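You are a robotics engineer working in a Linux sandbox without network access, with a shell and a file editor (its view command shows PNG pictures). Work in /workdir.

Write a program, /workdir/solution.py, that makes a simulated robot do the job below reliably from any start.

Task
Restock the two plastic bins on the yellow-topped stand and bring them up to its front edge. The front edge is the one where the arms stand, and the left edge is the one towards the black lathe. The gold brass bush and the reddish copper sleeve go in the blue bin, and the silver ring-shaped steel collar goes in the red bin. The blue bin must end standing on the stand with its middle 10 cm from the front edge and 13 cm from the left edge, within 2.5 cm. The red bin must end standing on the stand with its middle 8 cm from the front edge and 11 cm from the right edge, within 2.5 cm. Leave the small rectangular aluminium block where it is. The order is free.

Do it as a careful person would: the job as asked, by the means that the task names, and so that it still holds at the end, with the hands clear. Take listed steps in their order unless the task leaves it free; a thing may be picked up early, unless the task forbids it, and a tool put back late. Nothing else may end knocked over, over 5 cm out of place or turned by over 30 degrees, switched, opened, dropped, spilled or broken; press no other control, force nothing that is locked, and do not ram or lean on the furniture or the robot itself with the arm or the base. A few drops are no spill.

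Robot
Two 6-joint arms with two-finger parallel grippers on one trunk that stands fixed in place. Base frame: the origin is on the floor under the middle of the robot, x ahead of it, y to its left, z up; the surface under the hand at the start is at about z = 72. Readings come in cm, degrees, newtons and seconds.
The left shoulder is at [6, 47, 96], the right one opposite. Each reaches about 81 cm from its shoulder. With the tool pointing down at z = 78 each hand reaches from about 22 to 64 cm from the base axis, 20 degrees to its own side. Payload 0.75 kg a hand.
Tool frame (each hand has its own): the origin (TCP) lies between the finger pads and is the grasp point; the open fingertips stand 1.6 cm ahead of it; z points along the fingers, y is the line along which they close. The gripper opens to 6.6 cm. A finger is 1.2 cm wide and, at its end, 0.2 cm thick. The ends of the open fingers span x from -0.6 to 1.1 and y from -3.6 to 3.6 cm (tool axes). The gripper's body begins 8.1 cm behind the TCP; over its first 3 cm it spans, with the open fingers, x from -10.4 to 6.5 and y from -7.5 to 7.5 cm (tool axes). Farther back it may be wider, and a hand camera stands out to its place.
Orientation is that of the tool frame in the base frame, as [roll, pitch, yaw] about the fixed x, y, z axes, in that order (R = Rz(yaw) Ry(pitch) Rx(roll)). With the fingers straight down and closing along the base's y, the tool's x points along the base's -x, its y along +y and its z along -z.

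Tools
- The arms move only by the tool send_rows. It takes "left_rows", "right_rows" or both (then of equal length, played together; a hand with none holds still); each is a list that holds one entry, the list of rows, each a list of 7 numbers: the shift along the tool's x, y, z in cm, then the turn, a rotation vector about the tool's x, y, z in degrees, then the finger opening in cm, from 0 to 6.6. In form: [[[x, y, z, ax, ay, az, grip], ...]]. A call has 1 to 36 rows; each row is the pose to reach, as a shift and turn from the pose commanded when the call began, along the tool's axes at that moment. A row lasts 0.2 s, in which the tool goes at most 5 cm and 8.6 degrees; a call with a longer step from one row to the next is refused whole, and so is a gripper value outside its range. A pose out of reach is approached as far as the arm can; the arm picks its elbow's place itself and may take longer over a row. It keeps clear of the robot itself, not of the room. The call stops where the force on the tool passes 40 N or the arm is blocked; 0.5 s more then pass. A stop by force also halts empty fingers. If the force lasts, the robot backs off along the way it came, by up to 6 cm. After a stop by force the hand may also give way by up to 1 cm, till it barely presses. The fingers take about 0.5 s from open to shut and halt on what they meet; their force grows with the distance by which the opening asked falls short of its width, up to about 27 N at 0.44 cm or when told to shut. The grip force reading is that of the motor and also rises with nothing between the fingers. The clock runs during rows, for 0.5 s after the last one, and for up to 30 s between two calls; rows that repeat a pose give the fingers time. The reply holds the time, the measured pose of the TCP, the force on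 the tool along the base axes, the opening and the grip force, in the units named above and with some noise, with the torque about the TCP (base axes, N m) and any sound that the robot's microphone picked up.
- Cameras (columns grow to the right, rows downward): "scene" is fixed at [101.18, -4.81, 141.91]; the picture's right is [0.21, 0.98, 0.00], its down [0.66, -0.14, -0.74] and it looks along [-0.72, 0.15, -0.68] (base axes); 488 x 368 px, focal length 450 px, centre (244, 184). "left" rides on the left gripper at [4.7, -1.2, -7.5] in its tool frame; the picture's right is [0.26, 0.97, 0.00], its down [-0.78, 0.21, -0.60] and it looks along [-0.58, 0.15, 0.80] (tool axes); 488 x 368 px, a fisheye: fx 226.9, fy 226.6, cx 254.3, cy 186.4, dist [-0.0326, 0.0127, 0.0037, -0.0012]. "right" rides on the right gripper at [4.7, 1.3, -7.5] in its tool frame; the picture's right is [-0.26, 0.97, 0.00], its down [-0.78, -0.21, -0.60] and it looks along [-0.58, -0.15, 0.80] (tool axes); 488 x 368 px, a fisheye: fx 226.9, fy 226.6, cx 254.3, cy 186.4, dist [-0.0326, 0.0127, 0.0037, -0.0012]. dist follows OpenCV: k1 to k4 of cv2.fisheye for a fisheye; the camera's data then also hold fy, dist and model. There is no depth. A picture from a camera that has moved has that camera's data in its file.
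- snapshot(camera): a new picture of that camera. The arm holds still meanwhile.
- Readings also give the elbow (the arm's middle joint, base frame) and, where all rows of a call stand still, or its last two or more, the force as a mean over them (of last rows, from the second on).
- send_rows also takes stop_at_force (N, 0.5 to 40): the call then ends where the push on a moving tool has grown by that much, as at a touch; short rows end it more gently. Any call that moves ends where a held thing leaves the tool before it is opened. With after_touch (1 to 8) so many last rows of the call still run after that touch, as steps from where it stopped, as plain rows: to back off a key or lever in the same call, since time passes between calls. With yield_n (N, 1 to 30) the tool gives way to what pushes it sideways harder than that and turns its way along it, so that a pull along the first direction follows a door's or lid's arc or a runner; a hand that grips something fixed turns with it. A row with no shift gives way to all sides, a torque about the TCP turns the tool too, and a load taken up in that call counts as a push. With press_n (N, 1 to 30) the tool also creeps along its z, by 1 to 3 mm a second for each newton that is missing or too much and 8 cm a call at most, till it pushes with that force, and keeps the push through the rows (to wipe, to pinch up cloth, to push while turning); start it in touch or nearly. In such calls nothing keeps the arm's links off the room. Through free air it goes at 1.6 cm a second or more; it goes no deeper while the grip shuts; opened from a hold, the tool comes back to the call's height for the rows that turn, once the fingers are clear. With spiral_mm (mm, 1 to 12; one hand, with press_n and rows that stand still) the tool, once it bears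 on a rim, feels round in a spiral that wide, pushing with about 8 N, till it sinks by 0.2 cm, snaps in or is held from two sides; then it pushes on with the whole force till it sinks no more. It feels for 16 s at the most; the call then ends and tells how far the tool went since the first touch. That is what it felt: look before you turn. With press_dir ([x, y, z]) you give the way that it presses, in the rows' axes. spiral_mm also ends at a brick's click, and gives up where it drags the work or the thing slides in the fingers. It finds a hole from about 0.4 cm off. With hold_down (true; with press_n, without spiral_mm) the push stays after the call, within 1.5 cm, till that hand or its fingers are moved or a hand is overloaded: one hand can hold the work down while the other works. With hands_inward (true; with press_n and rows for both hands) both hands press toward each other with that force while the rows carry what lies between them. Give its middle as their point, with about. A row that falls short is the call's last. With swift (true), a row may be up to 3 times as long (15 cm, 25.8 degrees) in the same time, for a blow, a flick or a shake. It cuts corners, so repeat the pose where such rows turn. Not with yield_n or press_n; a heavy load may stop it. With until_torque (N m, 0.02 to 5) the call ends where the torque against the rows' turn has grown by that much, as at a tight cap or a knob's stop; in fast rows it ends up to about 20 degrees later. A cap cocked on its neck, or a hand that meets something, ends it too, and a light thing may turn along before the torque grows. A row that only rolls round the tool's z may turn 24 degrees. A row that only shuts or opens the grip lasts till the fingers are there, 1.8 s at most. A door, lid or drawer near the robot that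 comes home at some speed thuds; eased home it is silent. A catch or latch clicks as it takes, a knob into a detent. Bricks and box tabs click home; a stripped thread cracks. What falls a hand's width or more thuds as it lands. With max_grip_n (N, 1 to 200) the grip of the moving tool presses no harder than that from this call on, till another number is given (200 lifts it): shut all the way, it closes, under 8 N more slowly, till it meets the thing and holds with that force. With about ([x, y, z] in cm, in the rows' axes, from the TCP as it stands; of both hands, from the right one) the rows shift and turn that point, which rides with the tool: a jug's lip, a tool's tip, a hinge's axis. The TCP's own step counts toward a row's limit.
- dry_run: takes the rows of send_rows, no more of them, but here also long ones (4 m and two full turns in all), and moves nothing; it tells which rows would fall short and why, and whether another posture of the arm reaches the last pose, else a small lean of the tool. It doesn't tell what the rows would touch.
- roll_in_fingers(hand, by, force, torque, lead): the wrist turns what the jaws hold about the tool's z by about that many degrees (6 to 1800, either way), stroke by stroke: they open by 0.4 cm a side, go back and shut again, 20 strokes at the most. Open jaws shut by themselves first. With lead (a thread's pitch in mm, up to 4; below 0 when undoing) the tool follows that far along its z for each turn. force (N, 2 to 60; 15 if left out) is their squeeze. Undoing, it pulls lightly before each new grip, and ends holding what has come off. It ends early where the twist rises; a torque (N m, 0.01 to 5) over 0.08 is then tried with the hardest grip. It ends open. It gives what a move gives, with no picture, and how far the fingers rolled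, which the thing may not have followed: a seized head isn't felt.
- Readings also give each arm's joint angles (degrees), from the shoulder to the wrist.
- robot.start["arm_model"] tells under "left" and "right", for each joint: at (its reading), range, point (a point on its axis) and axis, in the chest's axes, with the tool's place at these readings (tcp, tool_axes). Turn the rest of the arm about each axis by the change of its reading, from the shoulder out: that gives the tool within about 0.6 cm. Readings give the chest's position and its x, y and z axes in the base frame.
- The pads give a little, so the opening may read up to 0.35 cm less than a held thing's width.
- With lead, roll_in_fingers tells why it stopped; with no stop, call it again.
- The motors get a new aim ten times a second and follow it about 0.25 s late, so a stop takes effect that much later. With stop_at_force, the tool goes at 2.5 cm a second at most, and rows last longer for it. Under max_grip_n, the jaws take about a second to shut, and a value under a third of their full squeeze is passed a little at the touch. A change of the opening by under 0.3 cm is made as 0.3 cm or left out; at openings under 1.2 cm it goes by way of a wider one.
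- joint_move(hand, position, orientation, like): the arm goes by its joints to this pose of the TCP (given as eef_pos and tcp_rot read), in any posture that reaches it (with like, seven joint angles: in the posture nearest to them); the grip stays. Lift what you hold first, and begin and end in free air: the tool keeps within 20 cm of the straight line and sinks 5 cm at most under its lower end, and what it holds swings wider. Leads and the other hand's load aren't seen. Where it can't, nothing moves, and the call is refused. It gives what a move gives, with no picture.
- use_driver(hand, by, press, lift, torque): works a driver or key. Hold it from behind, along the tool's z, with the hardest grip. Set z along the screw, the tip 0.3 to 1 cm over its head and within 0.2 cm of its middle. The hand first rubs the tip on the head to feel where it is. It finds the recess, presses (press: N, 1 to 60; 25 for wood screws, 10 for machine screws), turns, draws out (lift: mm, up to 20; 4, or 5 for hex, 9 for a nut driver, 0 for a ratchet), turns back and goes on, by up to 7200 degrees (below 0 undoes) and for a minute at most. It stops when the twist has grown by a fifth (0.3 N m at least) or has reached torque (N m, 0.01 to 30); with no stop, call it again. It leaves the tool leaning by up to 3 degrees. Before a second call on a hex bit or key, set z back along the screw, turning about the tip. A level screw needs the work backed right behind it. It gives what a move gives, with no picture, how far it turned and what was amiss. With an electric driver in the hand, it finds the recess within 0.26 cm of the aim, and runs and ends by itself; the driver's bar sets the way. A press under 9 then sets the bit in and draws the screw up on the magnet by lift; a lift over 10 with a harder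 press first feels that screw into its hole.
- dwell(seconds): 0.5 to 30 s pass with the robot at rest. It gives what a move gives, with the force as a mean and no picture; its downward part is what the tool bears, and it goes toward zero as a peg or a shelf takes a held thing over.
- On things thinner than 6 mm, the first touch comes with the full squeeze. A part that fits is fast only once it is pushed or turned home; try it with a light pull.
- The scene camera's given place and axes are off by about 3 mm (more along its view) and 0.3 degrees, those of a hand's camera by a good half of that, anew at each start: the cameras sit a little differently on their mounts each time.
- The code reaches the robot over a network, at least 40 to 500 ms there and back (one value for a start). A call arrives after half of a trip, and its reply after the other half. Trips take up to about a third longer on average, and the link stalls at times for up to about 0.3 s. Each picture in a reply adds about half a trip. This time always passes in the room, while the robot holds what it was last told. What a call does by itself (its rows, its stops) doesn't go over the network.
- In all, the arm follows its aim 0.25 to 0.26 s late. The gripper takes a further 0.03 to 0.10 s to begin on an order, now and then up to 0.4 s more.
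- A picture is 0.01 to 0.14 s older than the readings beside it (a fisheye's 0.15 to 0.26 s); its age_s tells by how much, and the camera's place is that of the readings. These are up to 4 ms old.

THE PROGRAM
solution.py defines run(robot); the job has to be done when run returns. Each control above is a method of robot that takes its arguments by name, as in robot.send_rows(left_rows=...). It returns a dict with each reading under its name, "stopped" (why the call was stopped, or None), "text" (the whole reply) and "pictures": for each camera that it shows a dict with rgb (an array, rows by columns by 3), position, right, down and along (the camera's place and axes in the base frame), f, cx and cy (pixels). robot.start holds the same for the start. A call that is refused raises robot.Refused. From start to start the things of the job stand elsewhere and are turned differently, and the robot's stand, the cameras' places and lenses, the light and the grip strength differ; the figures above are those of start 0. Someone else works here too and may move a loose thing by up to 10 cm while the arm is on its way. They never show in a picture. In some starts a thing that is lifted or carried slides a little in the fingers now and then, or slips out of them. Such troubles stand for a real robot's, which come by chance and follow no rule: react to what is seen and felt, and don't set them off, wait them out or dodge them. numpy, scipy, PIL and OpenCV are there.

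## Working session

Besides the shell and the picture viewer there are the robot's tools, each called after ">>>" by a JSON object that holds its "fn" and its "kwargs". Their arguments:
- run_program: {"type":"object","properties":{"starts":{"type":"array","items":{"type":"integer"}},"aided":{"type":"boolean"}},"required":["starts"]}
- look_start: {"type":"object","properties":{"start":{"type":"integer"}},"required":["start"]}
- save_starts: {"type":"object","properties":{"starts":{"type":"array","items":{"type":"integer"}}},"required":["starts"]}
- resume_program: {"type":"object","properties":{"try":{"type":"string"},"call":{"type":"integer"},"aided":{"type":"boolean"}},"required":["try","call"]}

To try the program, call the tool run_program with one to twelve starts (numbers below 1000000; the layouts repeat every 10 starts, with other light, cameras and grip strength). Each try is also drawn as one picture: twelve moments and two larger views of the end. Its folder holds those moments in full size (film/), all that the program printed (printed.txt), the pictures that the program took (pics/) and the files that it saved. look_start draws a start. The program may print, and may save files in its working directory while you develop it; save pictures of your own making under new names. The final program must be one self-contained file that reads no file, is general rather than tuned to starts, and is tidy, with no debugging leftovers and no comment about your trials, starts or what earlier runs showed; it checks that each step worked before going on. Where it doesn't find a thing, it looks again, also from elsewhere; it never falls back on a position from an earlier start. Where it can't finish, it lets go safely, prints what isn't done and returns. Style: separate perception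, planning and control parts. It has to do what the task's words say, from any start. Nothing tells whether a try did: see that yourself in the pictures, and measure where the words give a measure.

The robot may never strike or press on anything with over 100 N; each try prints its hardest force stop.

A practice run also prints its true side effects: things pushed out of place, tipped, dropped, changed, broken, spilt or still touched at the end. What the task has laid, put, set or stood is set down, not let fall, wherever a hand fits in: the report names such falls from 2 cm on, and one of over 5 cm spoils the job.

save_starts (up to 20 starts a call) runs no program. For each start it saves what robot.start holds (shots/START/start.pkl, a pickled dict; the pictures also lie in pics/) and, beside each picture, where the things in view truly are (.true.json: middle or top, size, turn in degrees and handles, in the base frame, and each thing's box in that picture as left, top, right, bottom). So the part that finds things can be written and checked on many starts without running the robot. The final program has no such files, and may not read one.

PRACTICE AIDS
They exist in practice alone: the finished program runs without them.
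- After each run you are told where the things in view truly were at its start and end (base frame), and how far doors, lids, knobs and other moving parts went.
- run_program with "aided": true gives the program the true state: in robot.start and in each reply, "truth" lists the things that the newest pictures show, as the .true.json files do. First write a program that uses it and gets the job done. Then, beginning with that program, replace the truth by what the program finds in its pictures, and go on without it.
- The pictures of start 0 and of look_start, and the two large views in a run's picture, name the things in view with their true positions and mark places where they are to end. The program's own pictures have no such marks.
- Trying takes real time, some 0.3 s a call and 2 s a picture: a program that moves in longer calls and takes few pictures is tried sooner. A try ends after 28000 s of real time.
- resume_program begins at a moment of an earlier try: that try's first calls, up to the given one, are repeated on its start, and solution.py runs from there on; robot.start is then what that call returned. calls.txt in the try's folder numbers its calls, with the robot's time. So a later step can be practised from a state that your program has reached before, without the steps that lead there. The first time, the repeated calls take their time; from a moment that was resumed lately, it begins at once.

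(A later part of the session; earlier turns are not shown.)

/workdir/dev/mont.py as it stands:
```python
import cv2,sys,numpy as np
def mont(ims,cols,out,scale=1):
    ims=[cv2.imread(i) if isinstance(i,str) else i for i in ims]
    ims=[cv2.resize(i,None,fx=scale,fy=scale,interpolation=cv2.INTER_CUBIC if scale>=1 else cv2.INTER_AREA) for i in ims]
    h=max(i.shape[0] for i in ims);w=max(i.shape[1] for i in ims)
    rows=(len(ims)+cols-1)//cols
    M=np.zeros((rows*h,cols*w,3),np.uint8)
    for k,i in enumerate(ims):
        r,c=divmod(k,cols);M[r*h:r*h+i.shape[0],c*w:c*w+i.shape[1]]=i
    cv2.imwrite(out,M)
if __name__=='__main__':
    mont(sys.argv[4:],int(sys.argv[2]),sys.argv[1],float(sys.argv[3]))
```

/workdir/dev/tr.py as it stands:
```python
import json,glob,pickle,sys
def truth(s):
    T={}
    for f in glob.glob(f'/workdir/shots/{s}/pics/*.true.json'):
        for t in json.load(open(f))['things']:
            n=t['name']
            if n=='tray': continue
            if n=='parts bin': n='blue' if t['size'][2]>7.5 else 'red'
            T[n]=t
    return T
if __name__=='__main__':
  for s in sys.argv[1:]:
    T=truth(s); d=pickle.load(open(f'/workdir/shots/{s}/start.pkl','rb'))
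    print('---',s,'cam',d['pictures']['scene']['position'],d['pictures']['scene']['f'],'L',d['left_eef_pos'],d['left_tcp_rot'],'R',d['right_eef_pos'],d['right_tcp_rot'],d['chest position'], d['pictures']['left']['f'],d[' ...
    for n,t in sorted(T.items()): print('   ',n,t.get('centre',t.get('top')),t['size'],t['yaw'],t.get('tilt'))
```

View /workdir/v/a.png

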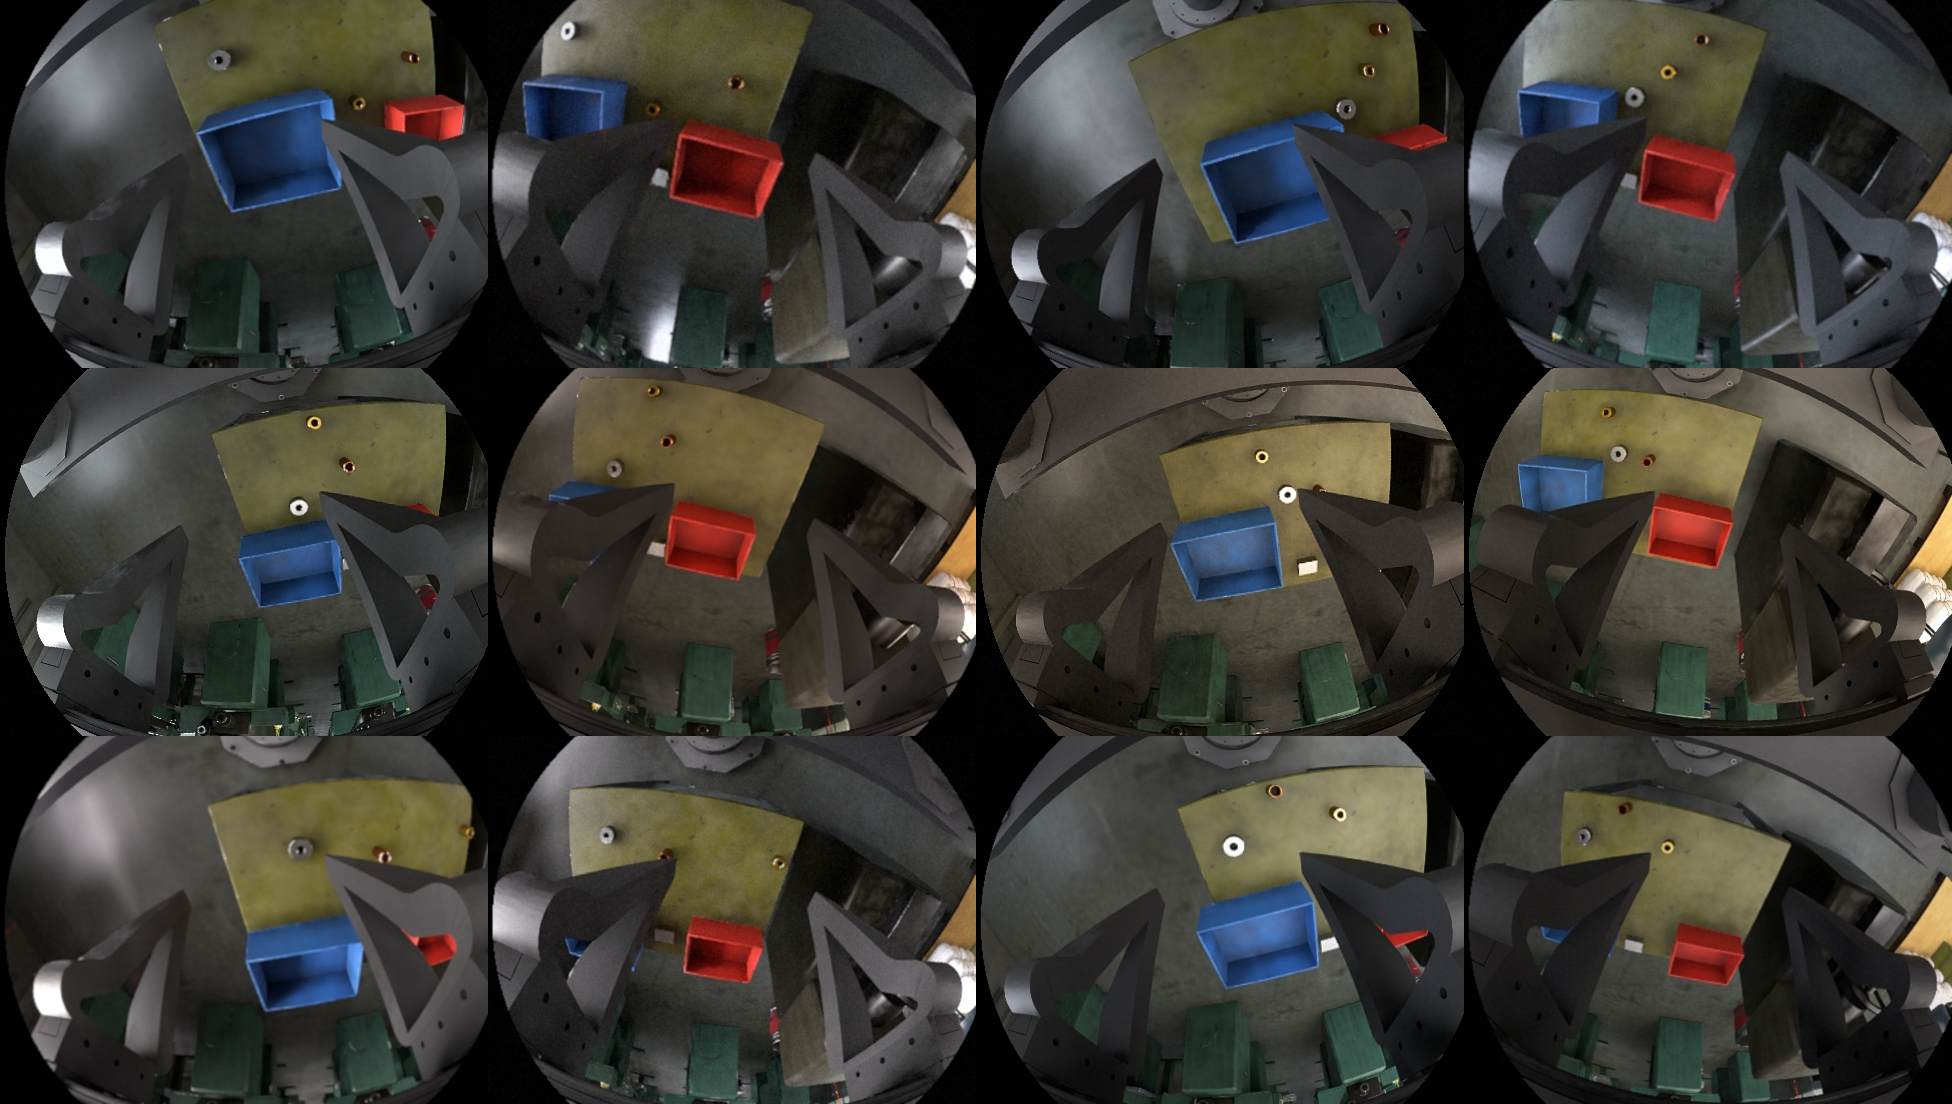

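View /workdir/v/b.png

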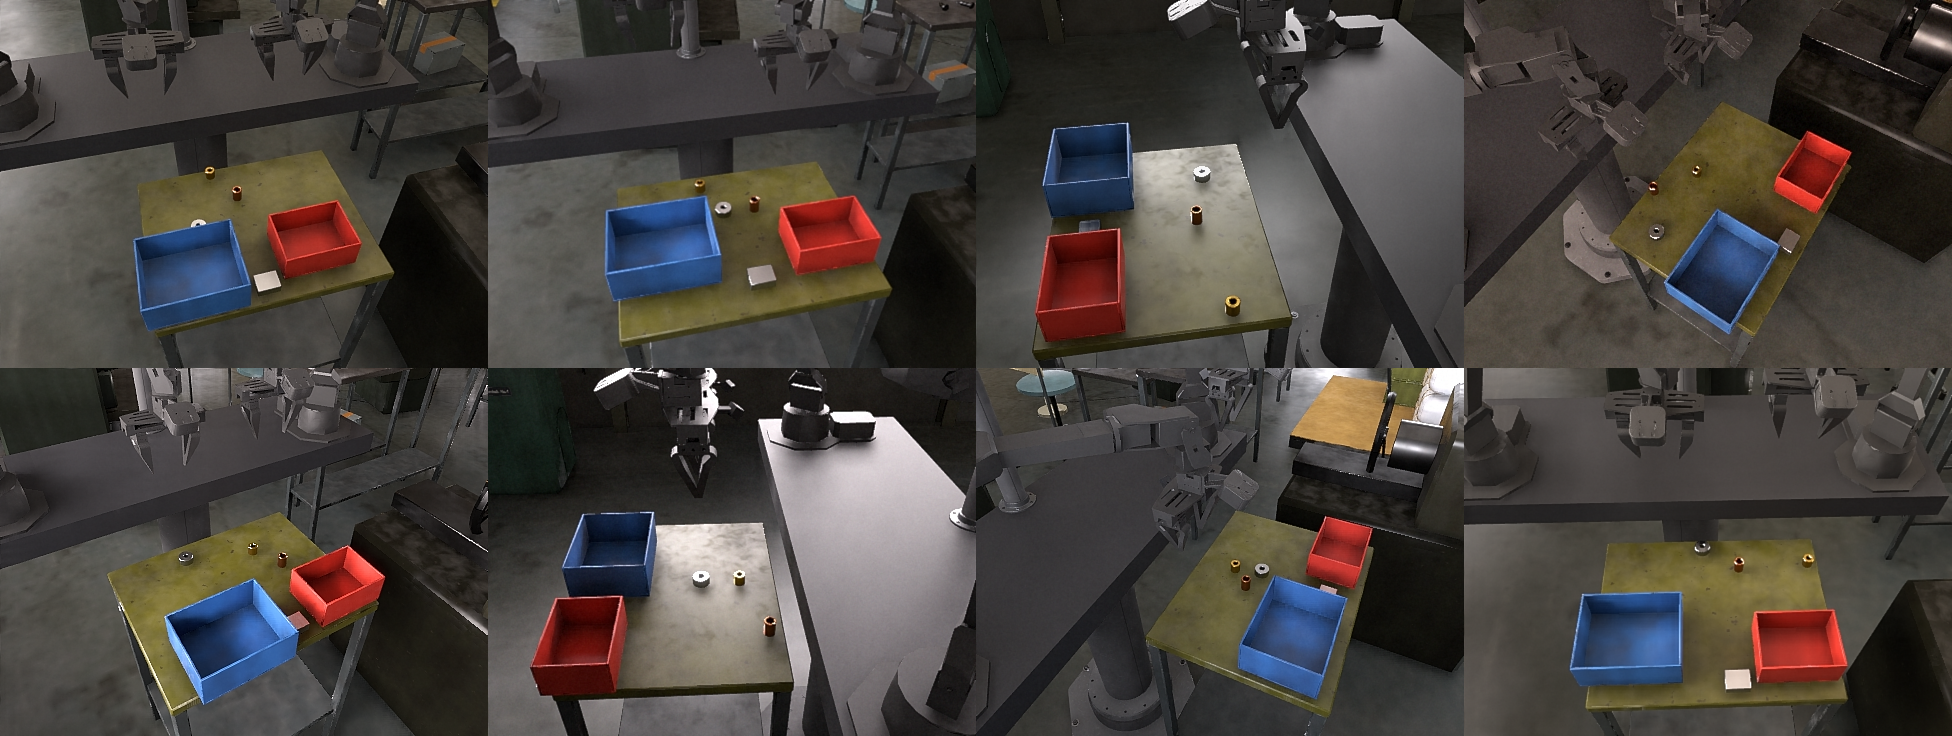

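```bash
cd /workdir; cat > dev/lib.py <<'E'
import numpy as np,cv2,pickle,json,sys
sys.path.insert(0,'/workdir/dev')
from tr import truth
from mont import mont
from scipy.spatial.transform import Rotation as Rot
class Cam:
    def __init__(s,p):
        s.p=np.array(p['position'],float); R=np.array([p['right'],p['down'],p['along']],float).T
        u,_,v=np.linalg.svd(R); s.R=u@v
        s.f=np.array([p['f'],p.get('fy',p['f'])]); s.c=np.array([p['cx'],p['cy']]); s.k=p.get('dist'); s.rgb=p.get('rgb')
    def proj(s,P):
        q=(np.asarray(P,float)-s.p)@s.R
        if s.k is None: return q[...,:2]/q[...,2:]*s.f+s.c
        r=np.hypot(q[...,0],q[...,1])+1e-12; t=np.arctan2(r,q[...,2]); k=s.k
        td=t*(1+k[0]*t**2+k[1]*t**4+k[2]*t**6+k[3]*t**8)
        return q[...,:2]*(td/r)[...,None]*s.f+s.c
def start(s): return pickle.load(open(f'/workdir/shots/{s}/start.pkl','rb'))
def line(a,b,n=20): return np.linspace(a,b,n)
def rect(c,sx,sy,yaw,z):
    a=np.radians(yaw);R=np.array([[np.cos(a),-np.sin(a)],[np.sin(a),np.cos(a)]])
    P=np.array([[-1,-1],[1,-1],[1,1],[-1,1],[-1,-1]])*[sx/2,sy/2]@R.T+c[:2]
    P=np.c_[P,np.full(5,z)]
    return np.vstack([line(P[i],P[i+1]) for i in range(4)])
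def circ(c,r,z):
    a=np.linspace(0,2*np.pi,33); return np.c_[c[0]+r*np.cos(a),c[1]+r*np.sin(a),np.full(33,z)]
def draw(im,cam,P,S,col=(0,255,0),off=0.0):
    uv=(cam.proj(P)+off)*S-0.5
    cv2.polylines(im,[np.round(uv*16).astype(np.int32)],False,col,1,cv2.LINE_AA,4)
def up(rgb,S,g=1.0): 
    im=cv2.resize(np.ascontiguousarray(rgb[...,::-1]),None,fx=S,fy=S,interpolation=cv2.INTER_CUBIC)
    return (255*(im/255.)**g).astype(np.uint8)
def overlay(cam,T,S=2,g=0.7):
    im=up(cam.rgb,S,g)
    for n,t in T.items():
        if n=='yellow stand top': draw(im,cam,rect(t['top'],40,50,0,72),S)
        elif n in('blue','red','aluminium block'):
            for z in t['foot_top_z']: draw(im,cam,rect(t['centre'],*t['size'][:2],t['yaw'],z),S)
        else:
            for z in t['foot_top_z']: draw(im,cam,circ(t['centre'],t['size'][0]/2,z),S)
    return im
E
python3 - <<'E'
import sys; sys.path.insert(0,'dev')
from lib import *
ims=[]
for s,c in [(3,'scene'),(17,'scene'),(3,'right'),(3,'left')]:
    cam=Cam(start(s)['pictures'][c]); im=overlay(cam,truth(s))
    for z in (83.3,79.3): draw(im,cam,rect([3,0],28,116,0,z),2,(0,255,255))
    ims.append(im)
mont(ims,2,'v/a.png')
E
```

```text
(no output)
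```

View /workdir/v/a.png

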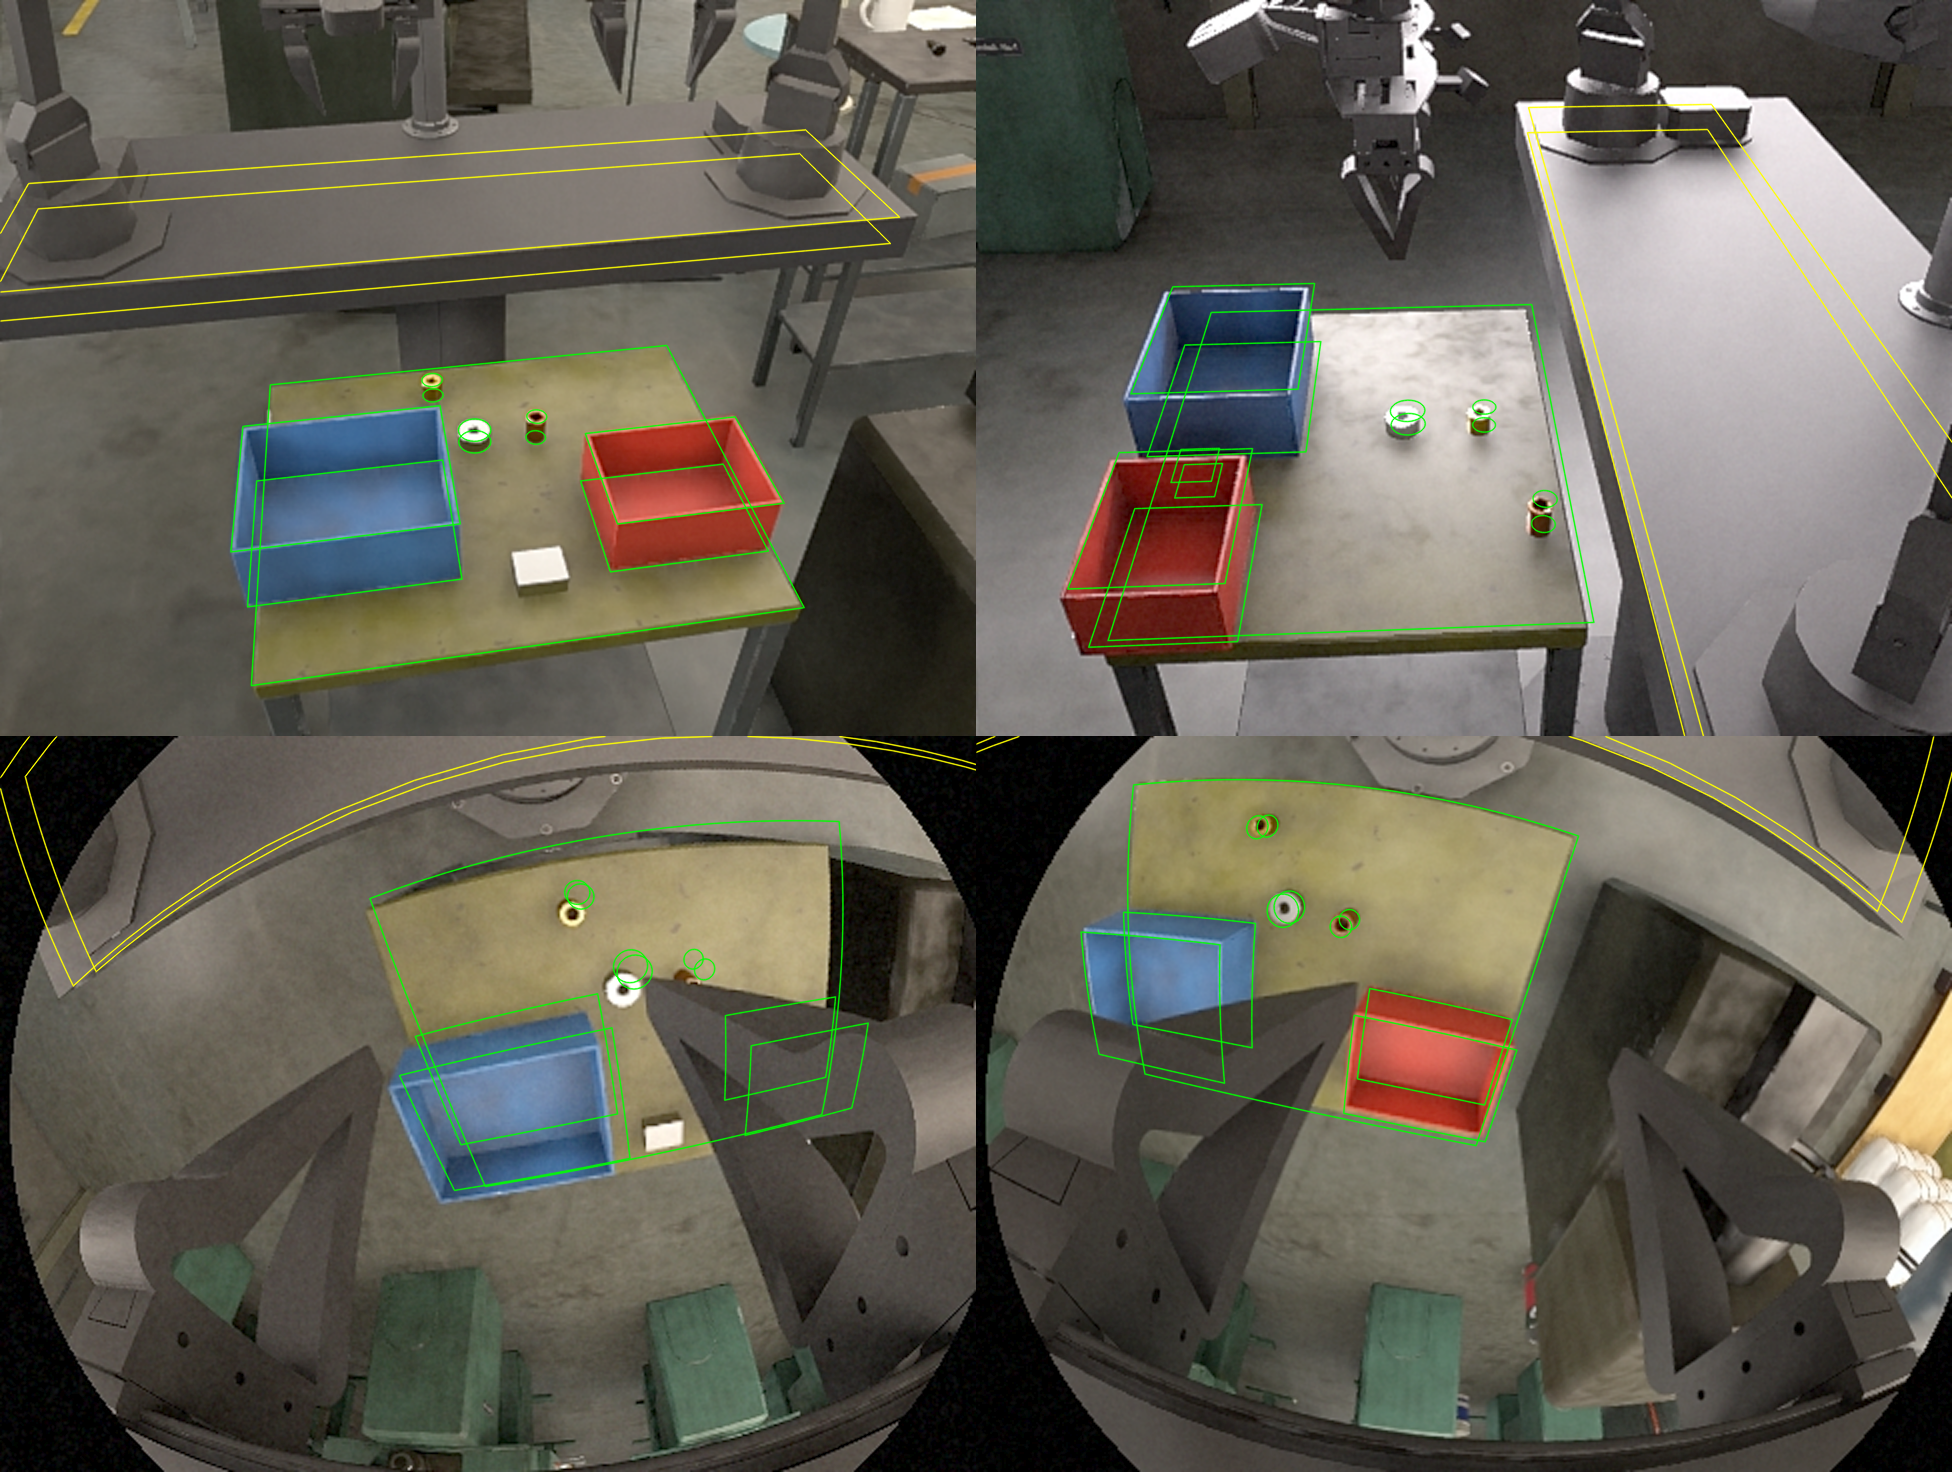

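```bash
cd /workdir; cat > dev/exp_base.py <<'E'
import numpy as np, pickle, time
from scipy.spatial.transform import Rotation as Rot
def down(yaw=0,tilt=(0,0,0)):
    return Rot.from_rotvec(tilt,degrees=True)*Rot.from_euler('xyz',[180,0,180+yaw],degrees=True)
class X:
    def __init__(s,robot):
        s.r=robot; s.last=robot.start; s.g={'left':6.6,'right':6.6}; s.log=[robot.start]
    def pose(s,h): return np.array(s.last[h+'_eef_pos']),Rot.from_euler('xyz',s.last[h+'_tcp_rot'],degrees=True)
    def show(s,h,tag):
        d=s.last
        print(len(s.log)-1,tag,'t',d['t'],d[h+'_eef_pos'],d[h+'_tcp_rot'],'F',d[h+'_contact_force'],'w',d[h+'_gripper_width'],d[h+'_gripper_force'],d['stopped'],list(d.get('pictures',{})))
    def rel(s,h,dp,dR=None,g=None,v=2.5,w=7,hold=1,**k):
        p,R=s.pose(h); dR=dR or Rot.identity()
        t=R.inv().apply(dp); rv=(R.inv()*dR*R).as_rotvec(degrees=True)
        n=int(max(np.ceil(np.linalg.norm(t)/v),np.ceil(np.linalg.norm(rv)/w),1))
        if g is not None: s.g[h]=g
        rows=[[*(t*min(i,n)/n),*(rv*min(i,n)/n),s.g[h]] for i in range(1,n+1+hold)]
        s.last=s.r.send_rows(**{h+'_rows':[np.array(rows).tolist()]},**k); s.log.append(s.last)
    def go(s,h,p1,R1=None,**k):
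        p,R=s.pose(h)
        s.rel(h,np.array(p1)-p,None if R1 is None else R1*R.inv(),**k); s.show(h,f'go {np.round(p1,2)}')
    def grip(s,h,g,**k):
        s.rel(h,np.zeros(3),g=g,hold=0,**k); s.show(h,f'grip {g}')
    def snap(s,c):
        d=s.r.snapshot(camera=c); s.log.append(d); print(len(s.log)-1,'snap',c,d.get('t'),list(d.keys())[:30] if len(s.log)<6 else '')
        return d
    def truth(s,d=None):
        T={}
        for t in (d or s.last).get('truth',[]):
            n=t['name']
            if n=='tray': continue
            if n=='parts bin': n='blue' if max(t['size'])>19 else 'red'
            T[n]=t
        return T
    def save(s): pickle.dump(s.log,open('log.pkl','wb'))
E
cat dev/exp_base.py > solution.py; cat >> solution.py <<'E'
def run(robot):
    x=X(robot); T=x.truth(); print(T.keys()); print([a for a in dir(robot) if not a.startswith('_')])
    try:
        c=np.array(T['copper sleeve']['centre']); h='left'
        x.go(h,[*c[:2],84],down()); print(x.last['text']); x.snap(h)
        x.go(h,[*c[:2],79],down()); x.go(h,[*c[:2],79],down()); x.snap(h)
        x.go(h,[*c[:2],74.6],down(),v=1); x.snap(h); x.snap('scene')
        x.grip(h,0); print(x.last['text']); x.snap(h)
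        x.go(h,[*c[:2],84],down(),v=2); x.snap(h); print(x.truth(x.snap('scene'))['copper sleeve'])
        x.go(h,[*c[:2],73],down(),v=1,stop_at_force=6); print(x.last['text'])
        x.grip(h,4); x.go(h,[*c[:2],86],down())
        b=np.array(T['red']['centre'])
        x.go(h,[b[0]-5.8,b[1],84],down(-90)); x.go(h,[b[0]-5.8,b[1],83],down(-90)); x.snap(h); x.snap('scene')
        x.go(h,[b[0]-5.8,b[1],76.5],down(-90),v=1); x.snap(h)
        x.grip(h,0); x.snap(h); print(x.truth(x.snap('scene'))['red'])
        x.go(h,[b[0]-5.8,b[1],81],down(-90),v=1); x.snap(h); print(x.truth(x.snap('scene'))['red'])
        print(robot.dwell(seconds=3)['text']); print(x.truth(x.snap('scene'))['red'])
        x.go(h,[b[0]-5.8,b[1],76.5],down(-90),v=1); x.grip(h,4); x.go(h,[b[0]-5.8,b[1],90],down(-90))
        x.go(h,[35,35,98],down(0))
        h='right'; b=np.array(T['blue']['centre'])
        x.go(h,[b[0]-7.8,b[1],85],down(90),g=4); x.go(h,[b[0]-7.8,b[1],84],down(90)); x.snap(h); x.snap('scene')
        x.go(h,[b[0]-7.8,b[1],77.5],down(90),v=1); x.snap(h)
        x.grip(h,0); x.snap(h); print(x.truth(x.snap('scene'))['blue'])
        x.go(h,[b[0]-7.8,b[1],82],down(90),v=1); x.snap(h); print(x.truth(x.snap('scene'))['blue'])
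        print(robot.dwell(seconds=3)['text']); print(x.truth(x.snap('scene'))['blue'])
        x.go(h,[b[0]-7.8,b[1],77.5],down(90),v=1); print(x.truth(x.snap('scene'))['blue'])
        x.go(h,[b[0]-7.8,b[1]+4,77.5],down(90),v=1); print(x.truth(x.snap('scene'))['blue'])
        x.grip(h,4); x.go(h,[b[0]-7.8,b[1]+4,90],down(90)); print(x.truth(x.snap('scene'))['blue'])
        d=robot.dry_run(right_rows=[[[0,0,10,0,0,0,4],[-30,0,10,0,0,0,4]]]); print({k:v for k,v in d.items() if k not in('truth','pictures')})
        d=robot.dry_run(right_rows=[[[0,0,14,0,0,0,4]]+[[0,i,14,0,0,0,4] for i in range(8,22)]]); print(d['text'])
    finally: x.save()
E
```

```text
(no output)
```

>>> {"fn": "run_program", "kwargs": {"starts": [10], "aided": true}}

```text
start 10: the program ran to its end; ended at 64 s after 57 calls; force stops 0; side effects: none; picture: runs/002_start10/film.png
truly, at the start (base frame, cm): brass bush middle [42.9, 9.8, 73.2], turned -102.0 degrees; tray top [47.4, -6.5, 72.4], turned 0.0 degrees; copper sleeve middle [35.5, 22.0, 73.6], turned 169.0 degrees; steel collar middle [30.6, -10.9, 72.9], turned 76.0 degrees; tray top [50.0, 24.2, 72.4], turned 0.0 degrees; parts bin middle [47.4, -6.5, 76.0], turned 0.0 degrees; yellow stand top top [40.0, 5.0, 72.0], turned -90.0 degrees; parts bin middle [50.0, 24.2, 75.5], turned 0.0 degrees; aluminium block middle [56.0, 11.8, 73.0], turned -90.0 degrees
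truly, at the end (base frame, cm): brass bush middle [42.9, 9.8, 73.2], turned -102.0 degrees; tray top [47.5, -2.7, 72.4], turned -2.0 degrees; copper sleeve middle [30.3, 19.1, 73.6], turned 168.0 degrees; steel collar middle [30.6, -10.9, 72.9], turned 76.0 degrees; tray top [50.6, 24.3, 72.4], turned 4.0 degrees; parts bin middle [47.5, -2.7, 76.0], turned -2.0 degrees; yellow stand top top [40.0, 5.0, 72.0], turned -90.0 degrees; parts bin middle [50.6, 24.3, 75.5], turned 4.0 degrees; aluminium block middle [56.0, 11.8, 73.0], turned -90.0 degrees
None 
{'name': 'parts bin', 'centre': [46.5, -7.7, 77.2], 'size': [16.0, 20.0, 8.0], 'yaw': -2.0, 'tilt': 3, 'foot_top_z': [72.7, 81.7]}
t: 55.2
left_eef_pos: [35.22, 34.71, 98.7]
left_tcp_rot: [-179.2, 1.0, 179.7]
left_contact_force: [13.3, -5.5, -0.6]
left_mean force: [12.41, -6.04, 0.57]
left_torque: [-0.26, -0.37, 0.02]
left_gripper_width: 3.96
left_gripper_force: 0.1
left_joint angles: [22.6, -6.9, 0.0, 112.0, 0.4, 73.7, 22.1]
left_elbow: [8.09, 46.1, 126.51]
right_eef_pos: [38.9, -7.35, 79.18]
right_tcp_rot: [178.1, -2.4, -90.2]
right_contact_force: [-0.3, 0.6, -8.9]
right_mean force: [0.11, -0.07, -10.15]
right_torque: [0.23, -0.05, 0.07]
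right_gripper_width: 0.37
right_gripper_force: 22.5
right_joint angles: [50.3, 46.1, 0.0, 70.3, -0.1, 66.7, -39.4]
right_elbow: [22.4, -27.18, 112.5]
chest position: [-0.01, -0.01, 96.01]
chest axes: [[1.0, 0.0, 0.0], [0.0, 1.0, 0.0], [0.0, 0.0, 1.0]]
46 snap scene None 
{'name': 'parts bin', 'centre': [46.5, -7.7, 77.2], 'size': [16.0, 20.0, 8.0], 'yaw': -2.0, 'tilt': 3, 'foot_top_z': [72.7, 81.8]}
47 go [39.6 -6.5 77.5] t 57.0 [39.85, -6.06, 79.19] [-179.2, 1.2, -90.5] F [-0.7, -1.2, -0.8] w 0.37 21.7 None []
48 snap scene None 
{'name': 'parts bin', 'centre': [47.6, -6.3, 77.6], 'size': [16.0, 20.0, 8.0], 'yaw': -2.0, 'tilt': 3, 'foot_top_z': [72.9, 82.2]}
49 go [39.6 -2.5 77.5] t 59.0 [39.76, -2.54, 78.03] [-179.6, 0.6, -90.2] F [-16.7, -22.5, 1.4] w 0.37 22.1 None []
50 snap scene None 
{'name': 'parts bin', 'centre': [47.5, -2.8, 76.4], 'size': [16.0, 20.0, 8.0], 'yaw': -2.0, 'tilt': 2, 'foot_top_z': [72.0, 80.8]}
51 grip 4 t 61.1 [39.82, -2.48, 78.05] [-179.4, 0.7, -90.2] F [10.9, 14.0, 0.5] w 3.96 0.0 None []
52 go [39.6 -2.5 90. ] t 63.0 [39.71, -2.7, 88.0] [178.9, -1.8, -89.8] F [-4.1, -5.4, -7.3] w 3.96 0.0 None []
53 snap scene None 
{'name': 'parts bin', 'centre': [47.5, -2.7, 76.0], 'size': [16.0, 20.0, 8.0], 'yaw': -2.0, 'tilt': 0, 'foot_top_z': [72.0, 80.0]}
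{'stopped': None, 'text': 'right hand would fall short: row 2 (row 2: joint 2 at its end (1 is at the shoulder); short by 24.8 cm and 0.0 degrees; no clear posture reaches the last pose from here)', 'right hand would fall short': 'row 2 (row 2: joint 2 at its end (1 is at the shoulder); short by 24.8 cm and 0.0 degrees; no clear posture reaches the last pose from here)'}
right hand would fall short: row 12, 13, 14, 15 (row 12: the arm would meet the robot's body; short by 0.7 cm and 0.0 degrees; no clear posture reaches the last pose from here)
```

```bash
cd /workdir/runs/002_start10; ls . pics | head -30; grep -v -E '^(left_|right_|chest|t:)' printed.txt | cut -c1-330 | head -70; head -20 calls.txt
```

```text
.:
calls.txt
film
film.png
log.pkl
pics
printed.txt
solution.py

pics:
000_left.json
000_left.png
000_right.json
000_right.png
000_scene.json
000_scene.png
002_left.json
002_left.png
006_left.json
006_left.png
008_left.json
008_left.png
009_scene.json
009_scene.png
011_left.json
011_left.png
013_left.json
013_left.png
014_scene.json
014_scene.png
dict_keys(['brass bush', 'copper sleeve', 'steel collar', 'blue', 'yellow stand top', 'red', 'aluminium block'])
['Refused', 'start']
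1 go [35.5 22.  84. ] t 2.8 [35.97, 21.95, 84.59] [-179.6, 0.3, 179.7] F [2.7, -1.5, 6.1] w 6.59 0.1 None []
left joints allow a turn about the tool's z of: [210.0, -130.0]
2 snap left None ['stopped', 'text', 'taken', 'truth', 'pictures']
3 go [35.5 22.  79. ] t 4.6 [35.48, 21.95, 79.0] [-179.9, 0.3, -179.8] F [2.7, -2.4, 5.2] w 6.59 0.0 None []
4 go [35.5 22.  79. ] t 5.7 [35.39, 21.99, 78.83] [-180.0, 0.1, -179.8] F [1.0, -1.3, 3.2] w 6.59 0.0 None []
5 snap left None 
6 go [35.5 22.  74.6] t 7.8 [35.33, 22.01, 74.76] [179.8, -0.1, -179.8] F [1.6, -0.2, 4.5] w 6.59 0.0 None []
7 snap left None 
8 snap scene None 
9 grip 0 t 9.6 [35.3, 22.04, 74.66] [179.7, -0.2, 179.8] F [-1.0, 1.4, 4.7] w 0.0 16.8 None []
left joints allow a turn about the tool's z of: [210.0, -130.0]
10 snap left None 
11 go [35.5 22.  84. ] t 11.8 [34.99, 22.36, 82.6] [178.7, -1.5, 179.9] F [-2.4, 1.3, -9.8] w 0.0 17.4 None []
12 snap left None 
13 snap scene None 
{'name': 'copper sleeve', 'centre': [30.3, 19.1, 73.6], 'size': [2.2, 2.2, 3.2], 'yaw': 168.0, 'tilt': 0, 'foot_top_z': [72.0, 75.2]}
14 go [35.5 22.  73. ] t 14.0 [35.52, 22.05, 82.3] [179.7, -0.4, -180.0] F [-0.7, -0.3, -2.9] w 0.0 17.3 stopped in row 3 (left hand): the force on the tool changed by as much as was asked; the commanded pose now lies on the row's line, as far along as the tool got []
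left joints allow a turn about the tool's z of: [210.0, -130.0]
stopped in row 3 (left hand): the force on the tool changed by as much as was asked; the commanded pose now lies on the row's line, as far along as the tool got
15 grip 4 t 15.0 [35.49, 22.01, 82.3] [179.8, -0.5, 179.9] F [5.5, -6.1, -1.9] w 4.0 0.1 None []
16 go [35.5 22.  86. ] t 16.3 [35.19, 22.3, 85.4] [179.5, -0.9, -179.7] F [-0.4, 1.3, -9.2] w 4.0 0.1 None []
17 go [44.2 24.2 84. ] t 19.8 [44.01, 23.91, 85.28] [178.8, 0.8, 89.9] F [-11.1, 6.4, 2.0] w 4.0 0.0 None []
18 go [44.2 24.2 83. ] t 20.9 [44.19, 24.19, 82.98] [-179.7, 0.0, 89.9] F [-12.8, 6.9, 2.9] w 4.0 0.1 None []
19 snap left None 
20 snap scene None 
21 go [44.2 24.2 76.5] t 23.7 [44.92, 23.97, 76.82] [179.6, 0.3, 90.2] F [1.9, -1.4, 5.1] w 4.0 0.0 None []
22 snap left None 
23 grip 0 t 25.1 [44.96, 23.93, 76.77] [179.4, 0.4, 89.9] F [1.4, -1.3, 4.7] w 0.37 21.6 None []
24 snap left None 
25 snap scene None 
{'name': 'parts bin', 'centre': [50.7, 24.5, 75.5], 'size': [12.0, 16.0, 7.0], 'yaw': 3.0, 'tilt': 0, 'foot_top_z': [72.0, 79.0]}
26 go [44.2 24.2 81. ] t 27.5 [43.78, 24.7, 79.16] [-178.4, -1.1, 90.1] F [9.4, -5.6, -9.6] w 0.33 21.6 None []
27 snap left None 
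28 snap scene None 
{'name': 'parts bin', 'centre': [49.4, 25.2, 75.8], 'size': [12.0, 16.0, 7.0], 'yaw': 3.0, 'tilt': 3, 'foot_top_z': [72.0, 79.7]}
29 snap scene None 
{'name': 'parts bin', 'centre': [49.4, 25.2, 75.9], 'size': [12.0, 16.0, 7.0], 'yaw': 3.0, 'tilt': 3, 'foot_top_z': [72.0, 79.7]}
30 go [44.2 24.2 76.5] t 33.4 [44.78, 23.75, 78.52] [178.3, 1.0, 90.1] F [5.0, -1.9, 8.3] w 0.37 22.2 None []
31 grip 4 t 34.5 [44.8, 23.79, 78.46] [178.2, 1.0, 90.1] F [2.0, -0.9, 6.8] w 3.96 0.0 None []
32 go [44.2 24.2 90. ] t 36.4 [43.77, 24.48, 87.93] [-178.1, -1.1, 90.1] F [-1.3, 0.4, -8.7] w 3.96 0.1 None []
33 go [35 35 98] t 39.9 [35.23, 34.67, 98.66] [-179.2, 1.1, 179.6] F [12.8, -6.1, 1.0] w 3.96 0.0 None []
34 go [39.6 -6.5 85. ] t 43.4 [39.79, -6.13, 85.82] [-179.4, 1.1, -90.0] F [3.3, 5.3, 5.8] w 4.0 0.1 None []
35 go [39.6 -6.5 84. ] t 44.4 [39.58, -6.62, 83.97] [-179.9, -0.3, -89.9] F [4.4, 4.0, 6.1] w 4.0 0.1 None []
36 snap right None 
37 snap scene None 
38 go [39.6 -6.5 77.5] t 47.3 [39.64, -6.49, 77.65] [179.9, -0.3, -89.9] F [1.5, 2.6, 4.8] w 4.0 0.0 None []
39 snap right None 
40 grip 0 t 48.6 [39.6, -6.47, 77.56] [179.8, 0.0, -89.4] F [9.0, 10.4, 8.7] w 0.37 21.4 None []
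41 snap right None 
42 snap scene None 
{'name': 'parts bin', 'centre': [47.3, -6.5, 76.0], 'size': [16.0, 20.0, 8.0], 'yaw': 0.0, 'tilt': 0, 'foot_top_z': [72.0, 80.0]}
43 go [39.6 -6.5 82. ] t 51.0 [38.9, -7.35, 79.18] [178.1, -2.4, -90.2] F [-0.3, -0.3, -9.9] w 0.37 22.2 None []
44 snap right None 
45 snap scene None 
{'name': 'parts bin', 'centre': [46.5, -7.7, 77.2], 'size': [16.0, 20.0, 8.0], 'yaw': -2.0, 'tilt': 3, 'foot_top_z': [72.7, 81.7]}
46 snap scene None 
{'name': 'parts bin', 'centre': [46.5, -7.7, 77.2], 'size': [16.0, 20.0, 8.0], 'yaw': -2.0, 'tilt': 3, 'foot_top_z': [72.7, 81.8]}
47 go [39.6 -6.5 77.5] t 57.0 [39.85, -6.06, 79.19] [-179.2, 1.2, -90.5] F [-0.7, -1.2, -0.8] w 0.37 21.7 None []
48 snap scene None 
{'name': 'parts bin', 'centre': [47.6, -6.3, 77.6], 'size': [16.0, 20.0, 8.0], 'yaw': -2.0, 'tilt': 3, 'foot_top_z': [72.9, 82.2]}
49 go [39.6 -2.5 77.5] t 59.0 [39.76, -2.54, 78.03] [-179.6, 0.6, -90.2] F [-16.7, -22.5, 1.4] w 0.37 22.1 None []
50 snap scene None 
{'name': 'parts bin', 'centre': [47.5, -2.8, 76.4], 'size': [16.0, 20.0, 8.0], 'yaw': -2.0, 'tilt': 2, 'foot_top_z': [72.0, 80.8]}
51 grip 4 t 61.1 [39.82, -2.48, 78.05] [-179.4, 0.7, -90.2] F [10.9, 14.0, 0.5] w 3.96 0.0 None []
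52 go [39.6 -2.5 90. ] t 63.0 [39.71, -2.7, 88.0] [178.9, -1.8, -89.8] F [-4.1, -5.4, -7.3] w 3.96 0.0 None []
53 snap scene None 
{'name': 'parts bin', 'centre': [47.5, -2.7, 76.0], 'size': [16.0, 20.0, 8.0], 'yaw': -2.0, 'tilt': 0, 'foot_top_z': [72.0, 80.0]}
{'stopped': None, 'text': 'right hand would fall short: row 2 (row 2: joint 2 at its end (1 is at the shoulder); short by 24.8 cm and 0.0 degrees; no clear posture reaches the last pose from here)', 'right hand would fall short': 'row 2 (row 2: joint 2 at its end (1 is at the shoulder); short by 24.8 cm and 0.0 degrees; no clear
1 2.8 s send_rows
2 3.0 s snapshot
3 4.6 s send_rows
4 5.7 s send_rows
5 5.8 s snapshot
6 7.8 s send_rows
7 8.0 s snapshot
8 8.2 s snapshot
9 9.6 s send_rows
10 9.8 s snapshot
11 11.8 s send_rows
12 11.9 s snapshot
13 12.2 s snapshot
14 14.0 s send_rows
15 15.0 s send_rows
16 16.3 s send_rows
17 19.8 s send_rows
18 20.9 s send_rows
19 21.1 s snapshot
20 21.3 s snapshot
```

View /workdir/runs/002_start10/film.png

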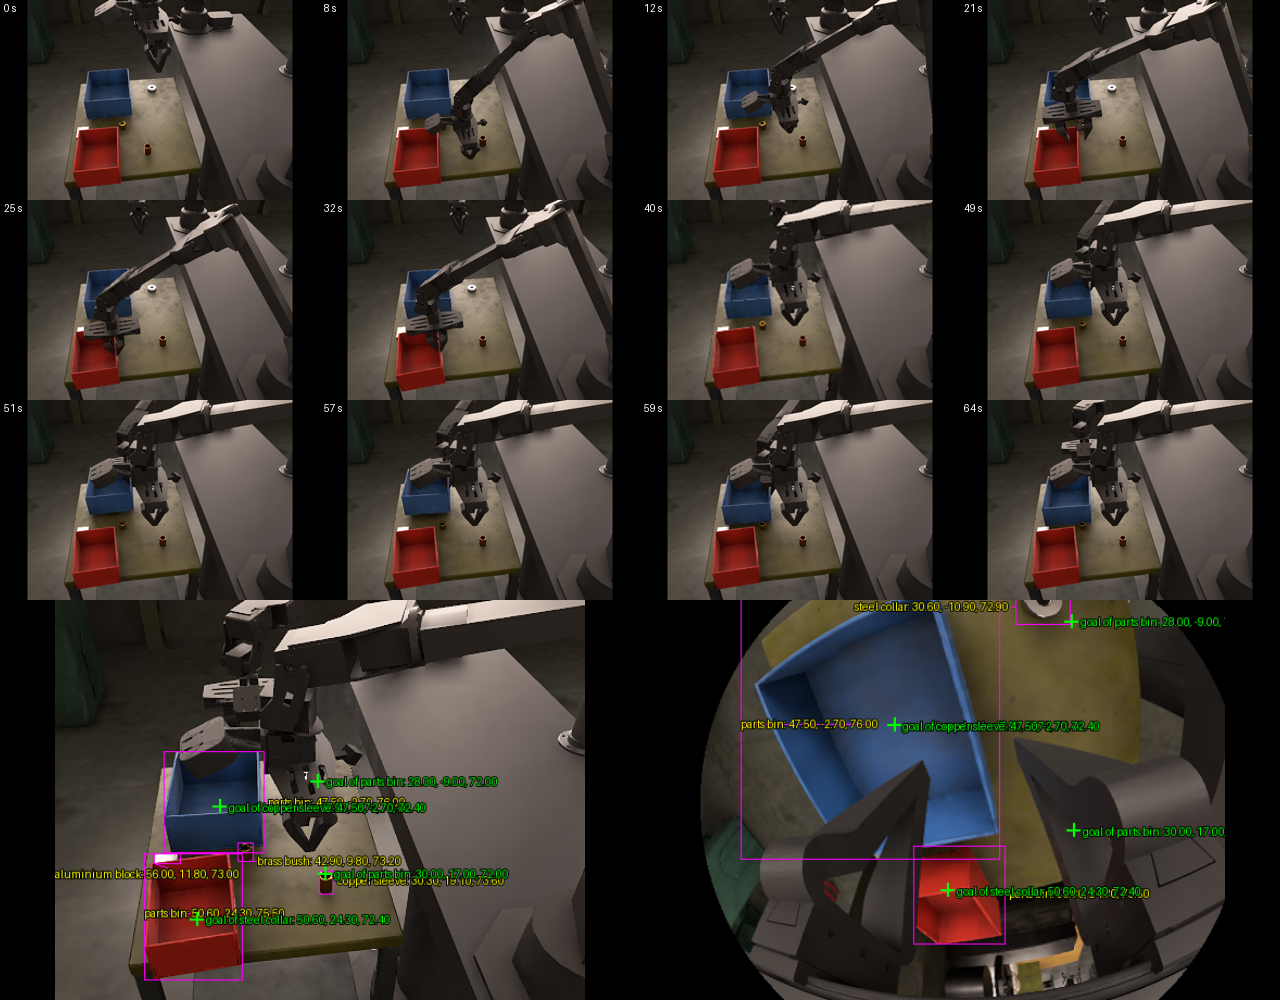

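```bash
cd /workdir; python3 - <<'E'
import sys; sys.path.insert(0,'dev')
from lib import *
L=pickle.load(open('runs/002_start10/log.pkl','rb'))
print(L[1].keys()); print(L[2]['text'],L[2]['taken'])
def tt(d):
    T={}
    for t in d.get('truth',[]):
        n=t['name']
        if n=='tray': continue
        if n=='parts bin': n='blue' if max(t['size'])>19 else 'red'
        T[n]=t
    return T
ims=[]
for i in [2,5,7,10,19,22,24,27,36,39,41,44]:
    cam=Cam(list(L[i]['pictures'].values())[0]); ims.append(overlay(cam,tt(L[i]),1,0.8)); print(i,tt(L[i]).get('copper sleeve',{}).get('centre'))
mont(ims,4,'v/a.png')
E
```

```text
dict_keys(['stopped', 'text', 't', 'left_eef_pos', 'left_tcp_rot', 'left_contact_force', 'left_torque', 'left_gripper_width', 'left_gripper_force', 'left_joint angles', 'left_elbow', 'right_eef_pos', 'right_tcp_rot', 'right_contact_force', 'right_torque', 'right_gripper_width', 'right_gripper_force', 'right_joint angles', 'right_elbow', "left joints allow a turn about the tool's z of", 'chest position', 'chest axes', 'truth', 'pictures'])
taken 
2 [35.5, 22.0, 73.6]
5 [30.3, 19.1, 73.6]
7 [30.3, 19.1, 73.6]
10 [30.3, 19.1, 73.6]
19 [30.3, 19.1, 73.6]
22 [30.3, 19.1, 73.6]
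24 [30.3, 19.1, 73.6]
27 [30.3, 19.1, 73.6]
36 [30.3, 19.1, 73.6]
39 [30.3, 19.1, 73.6]
41 [30.3, 19.1, 73.6]
44 [30.3, 19.1, 73.6]
```

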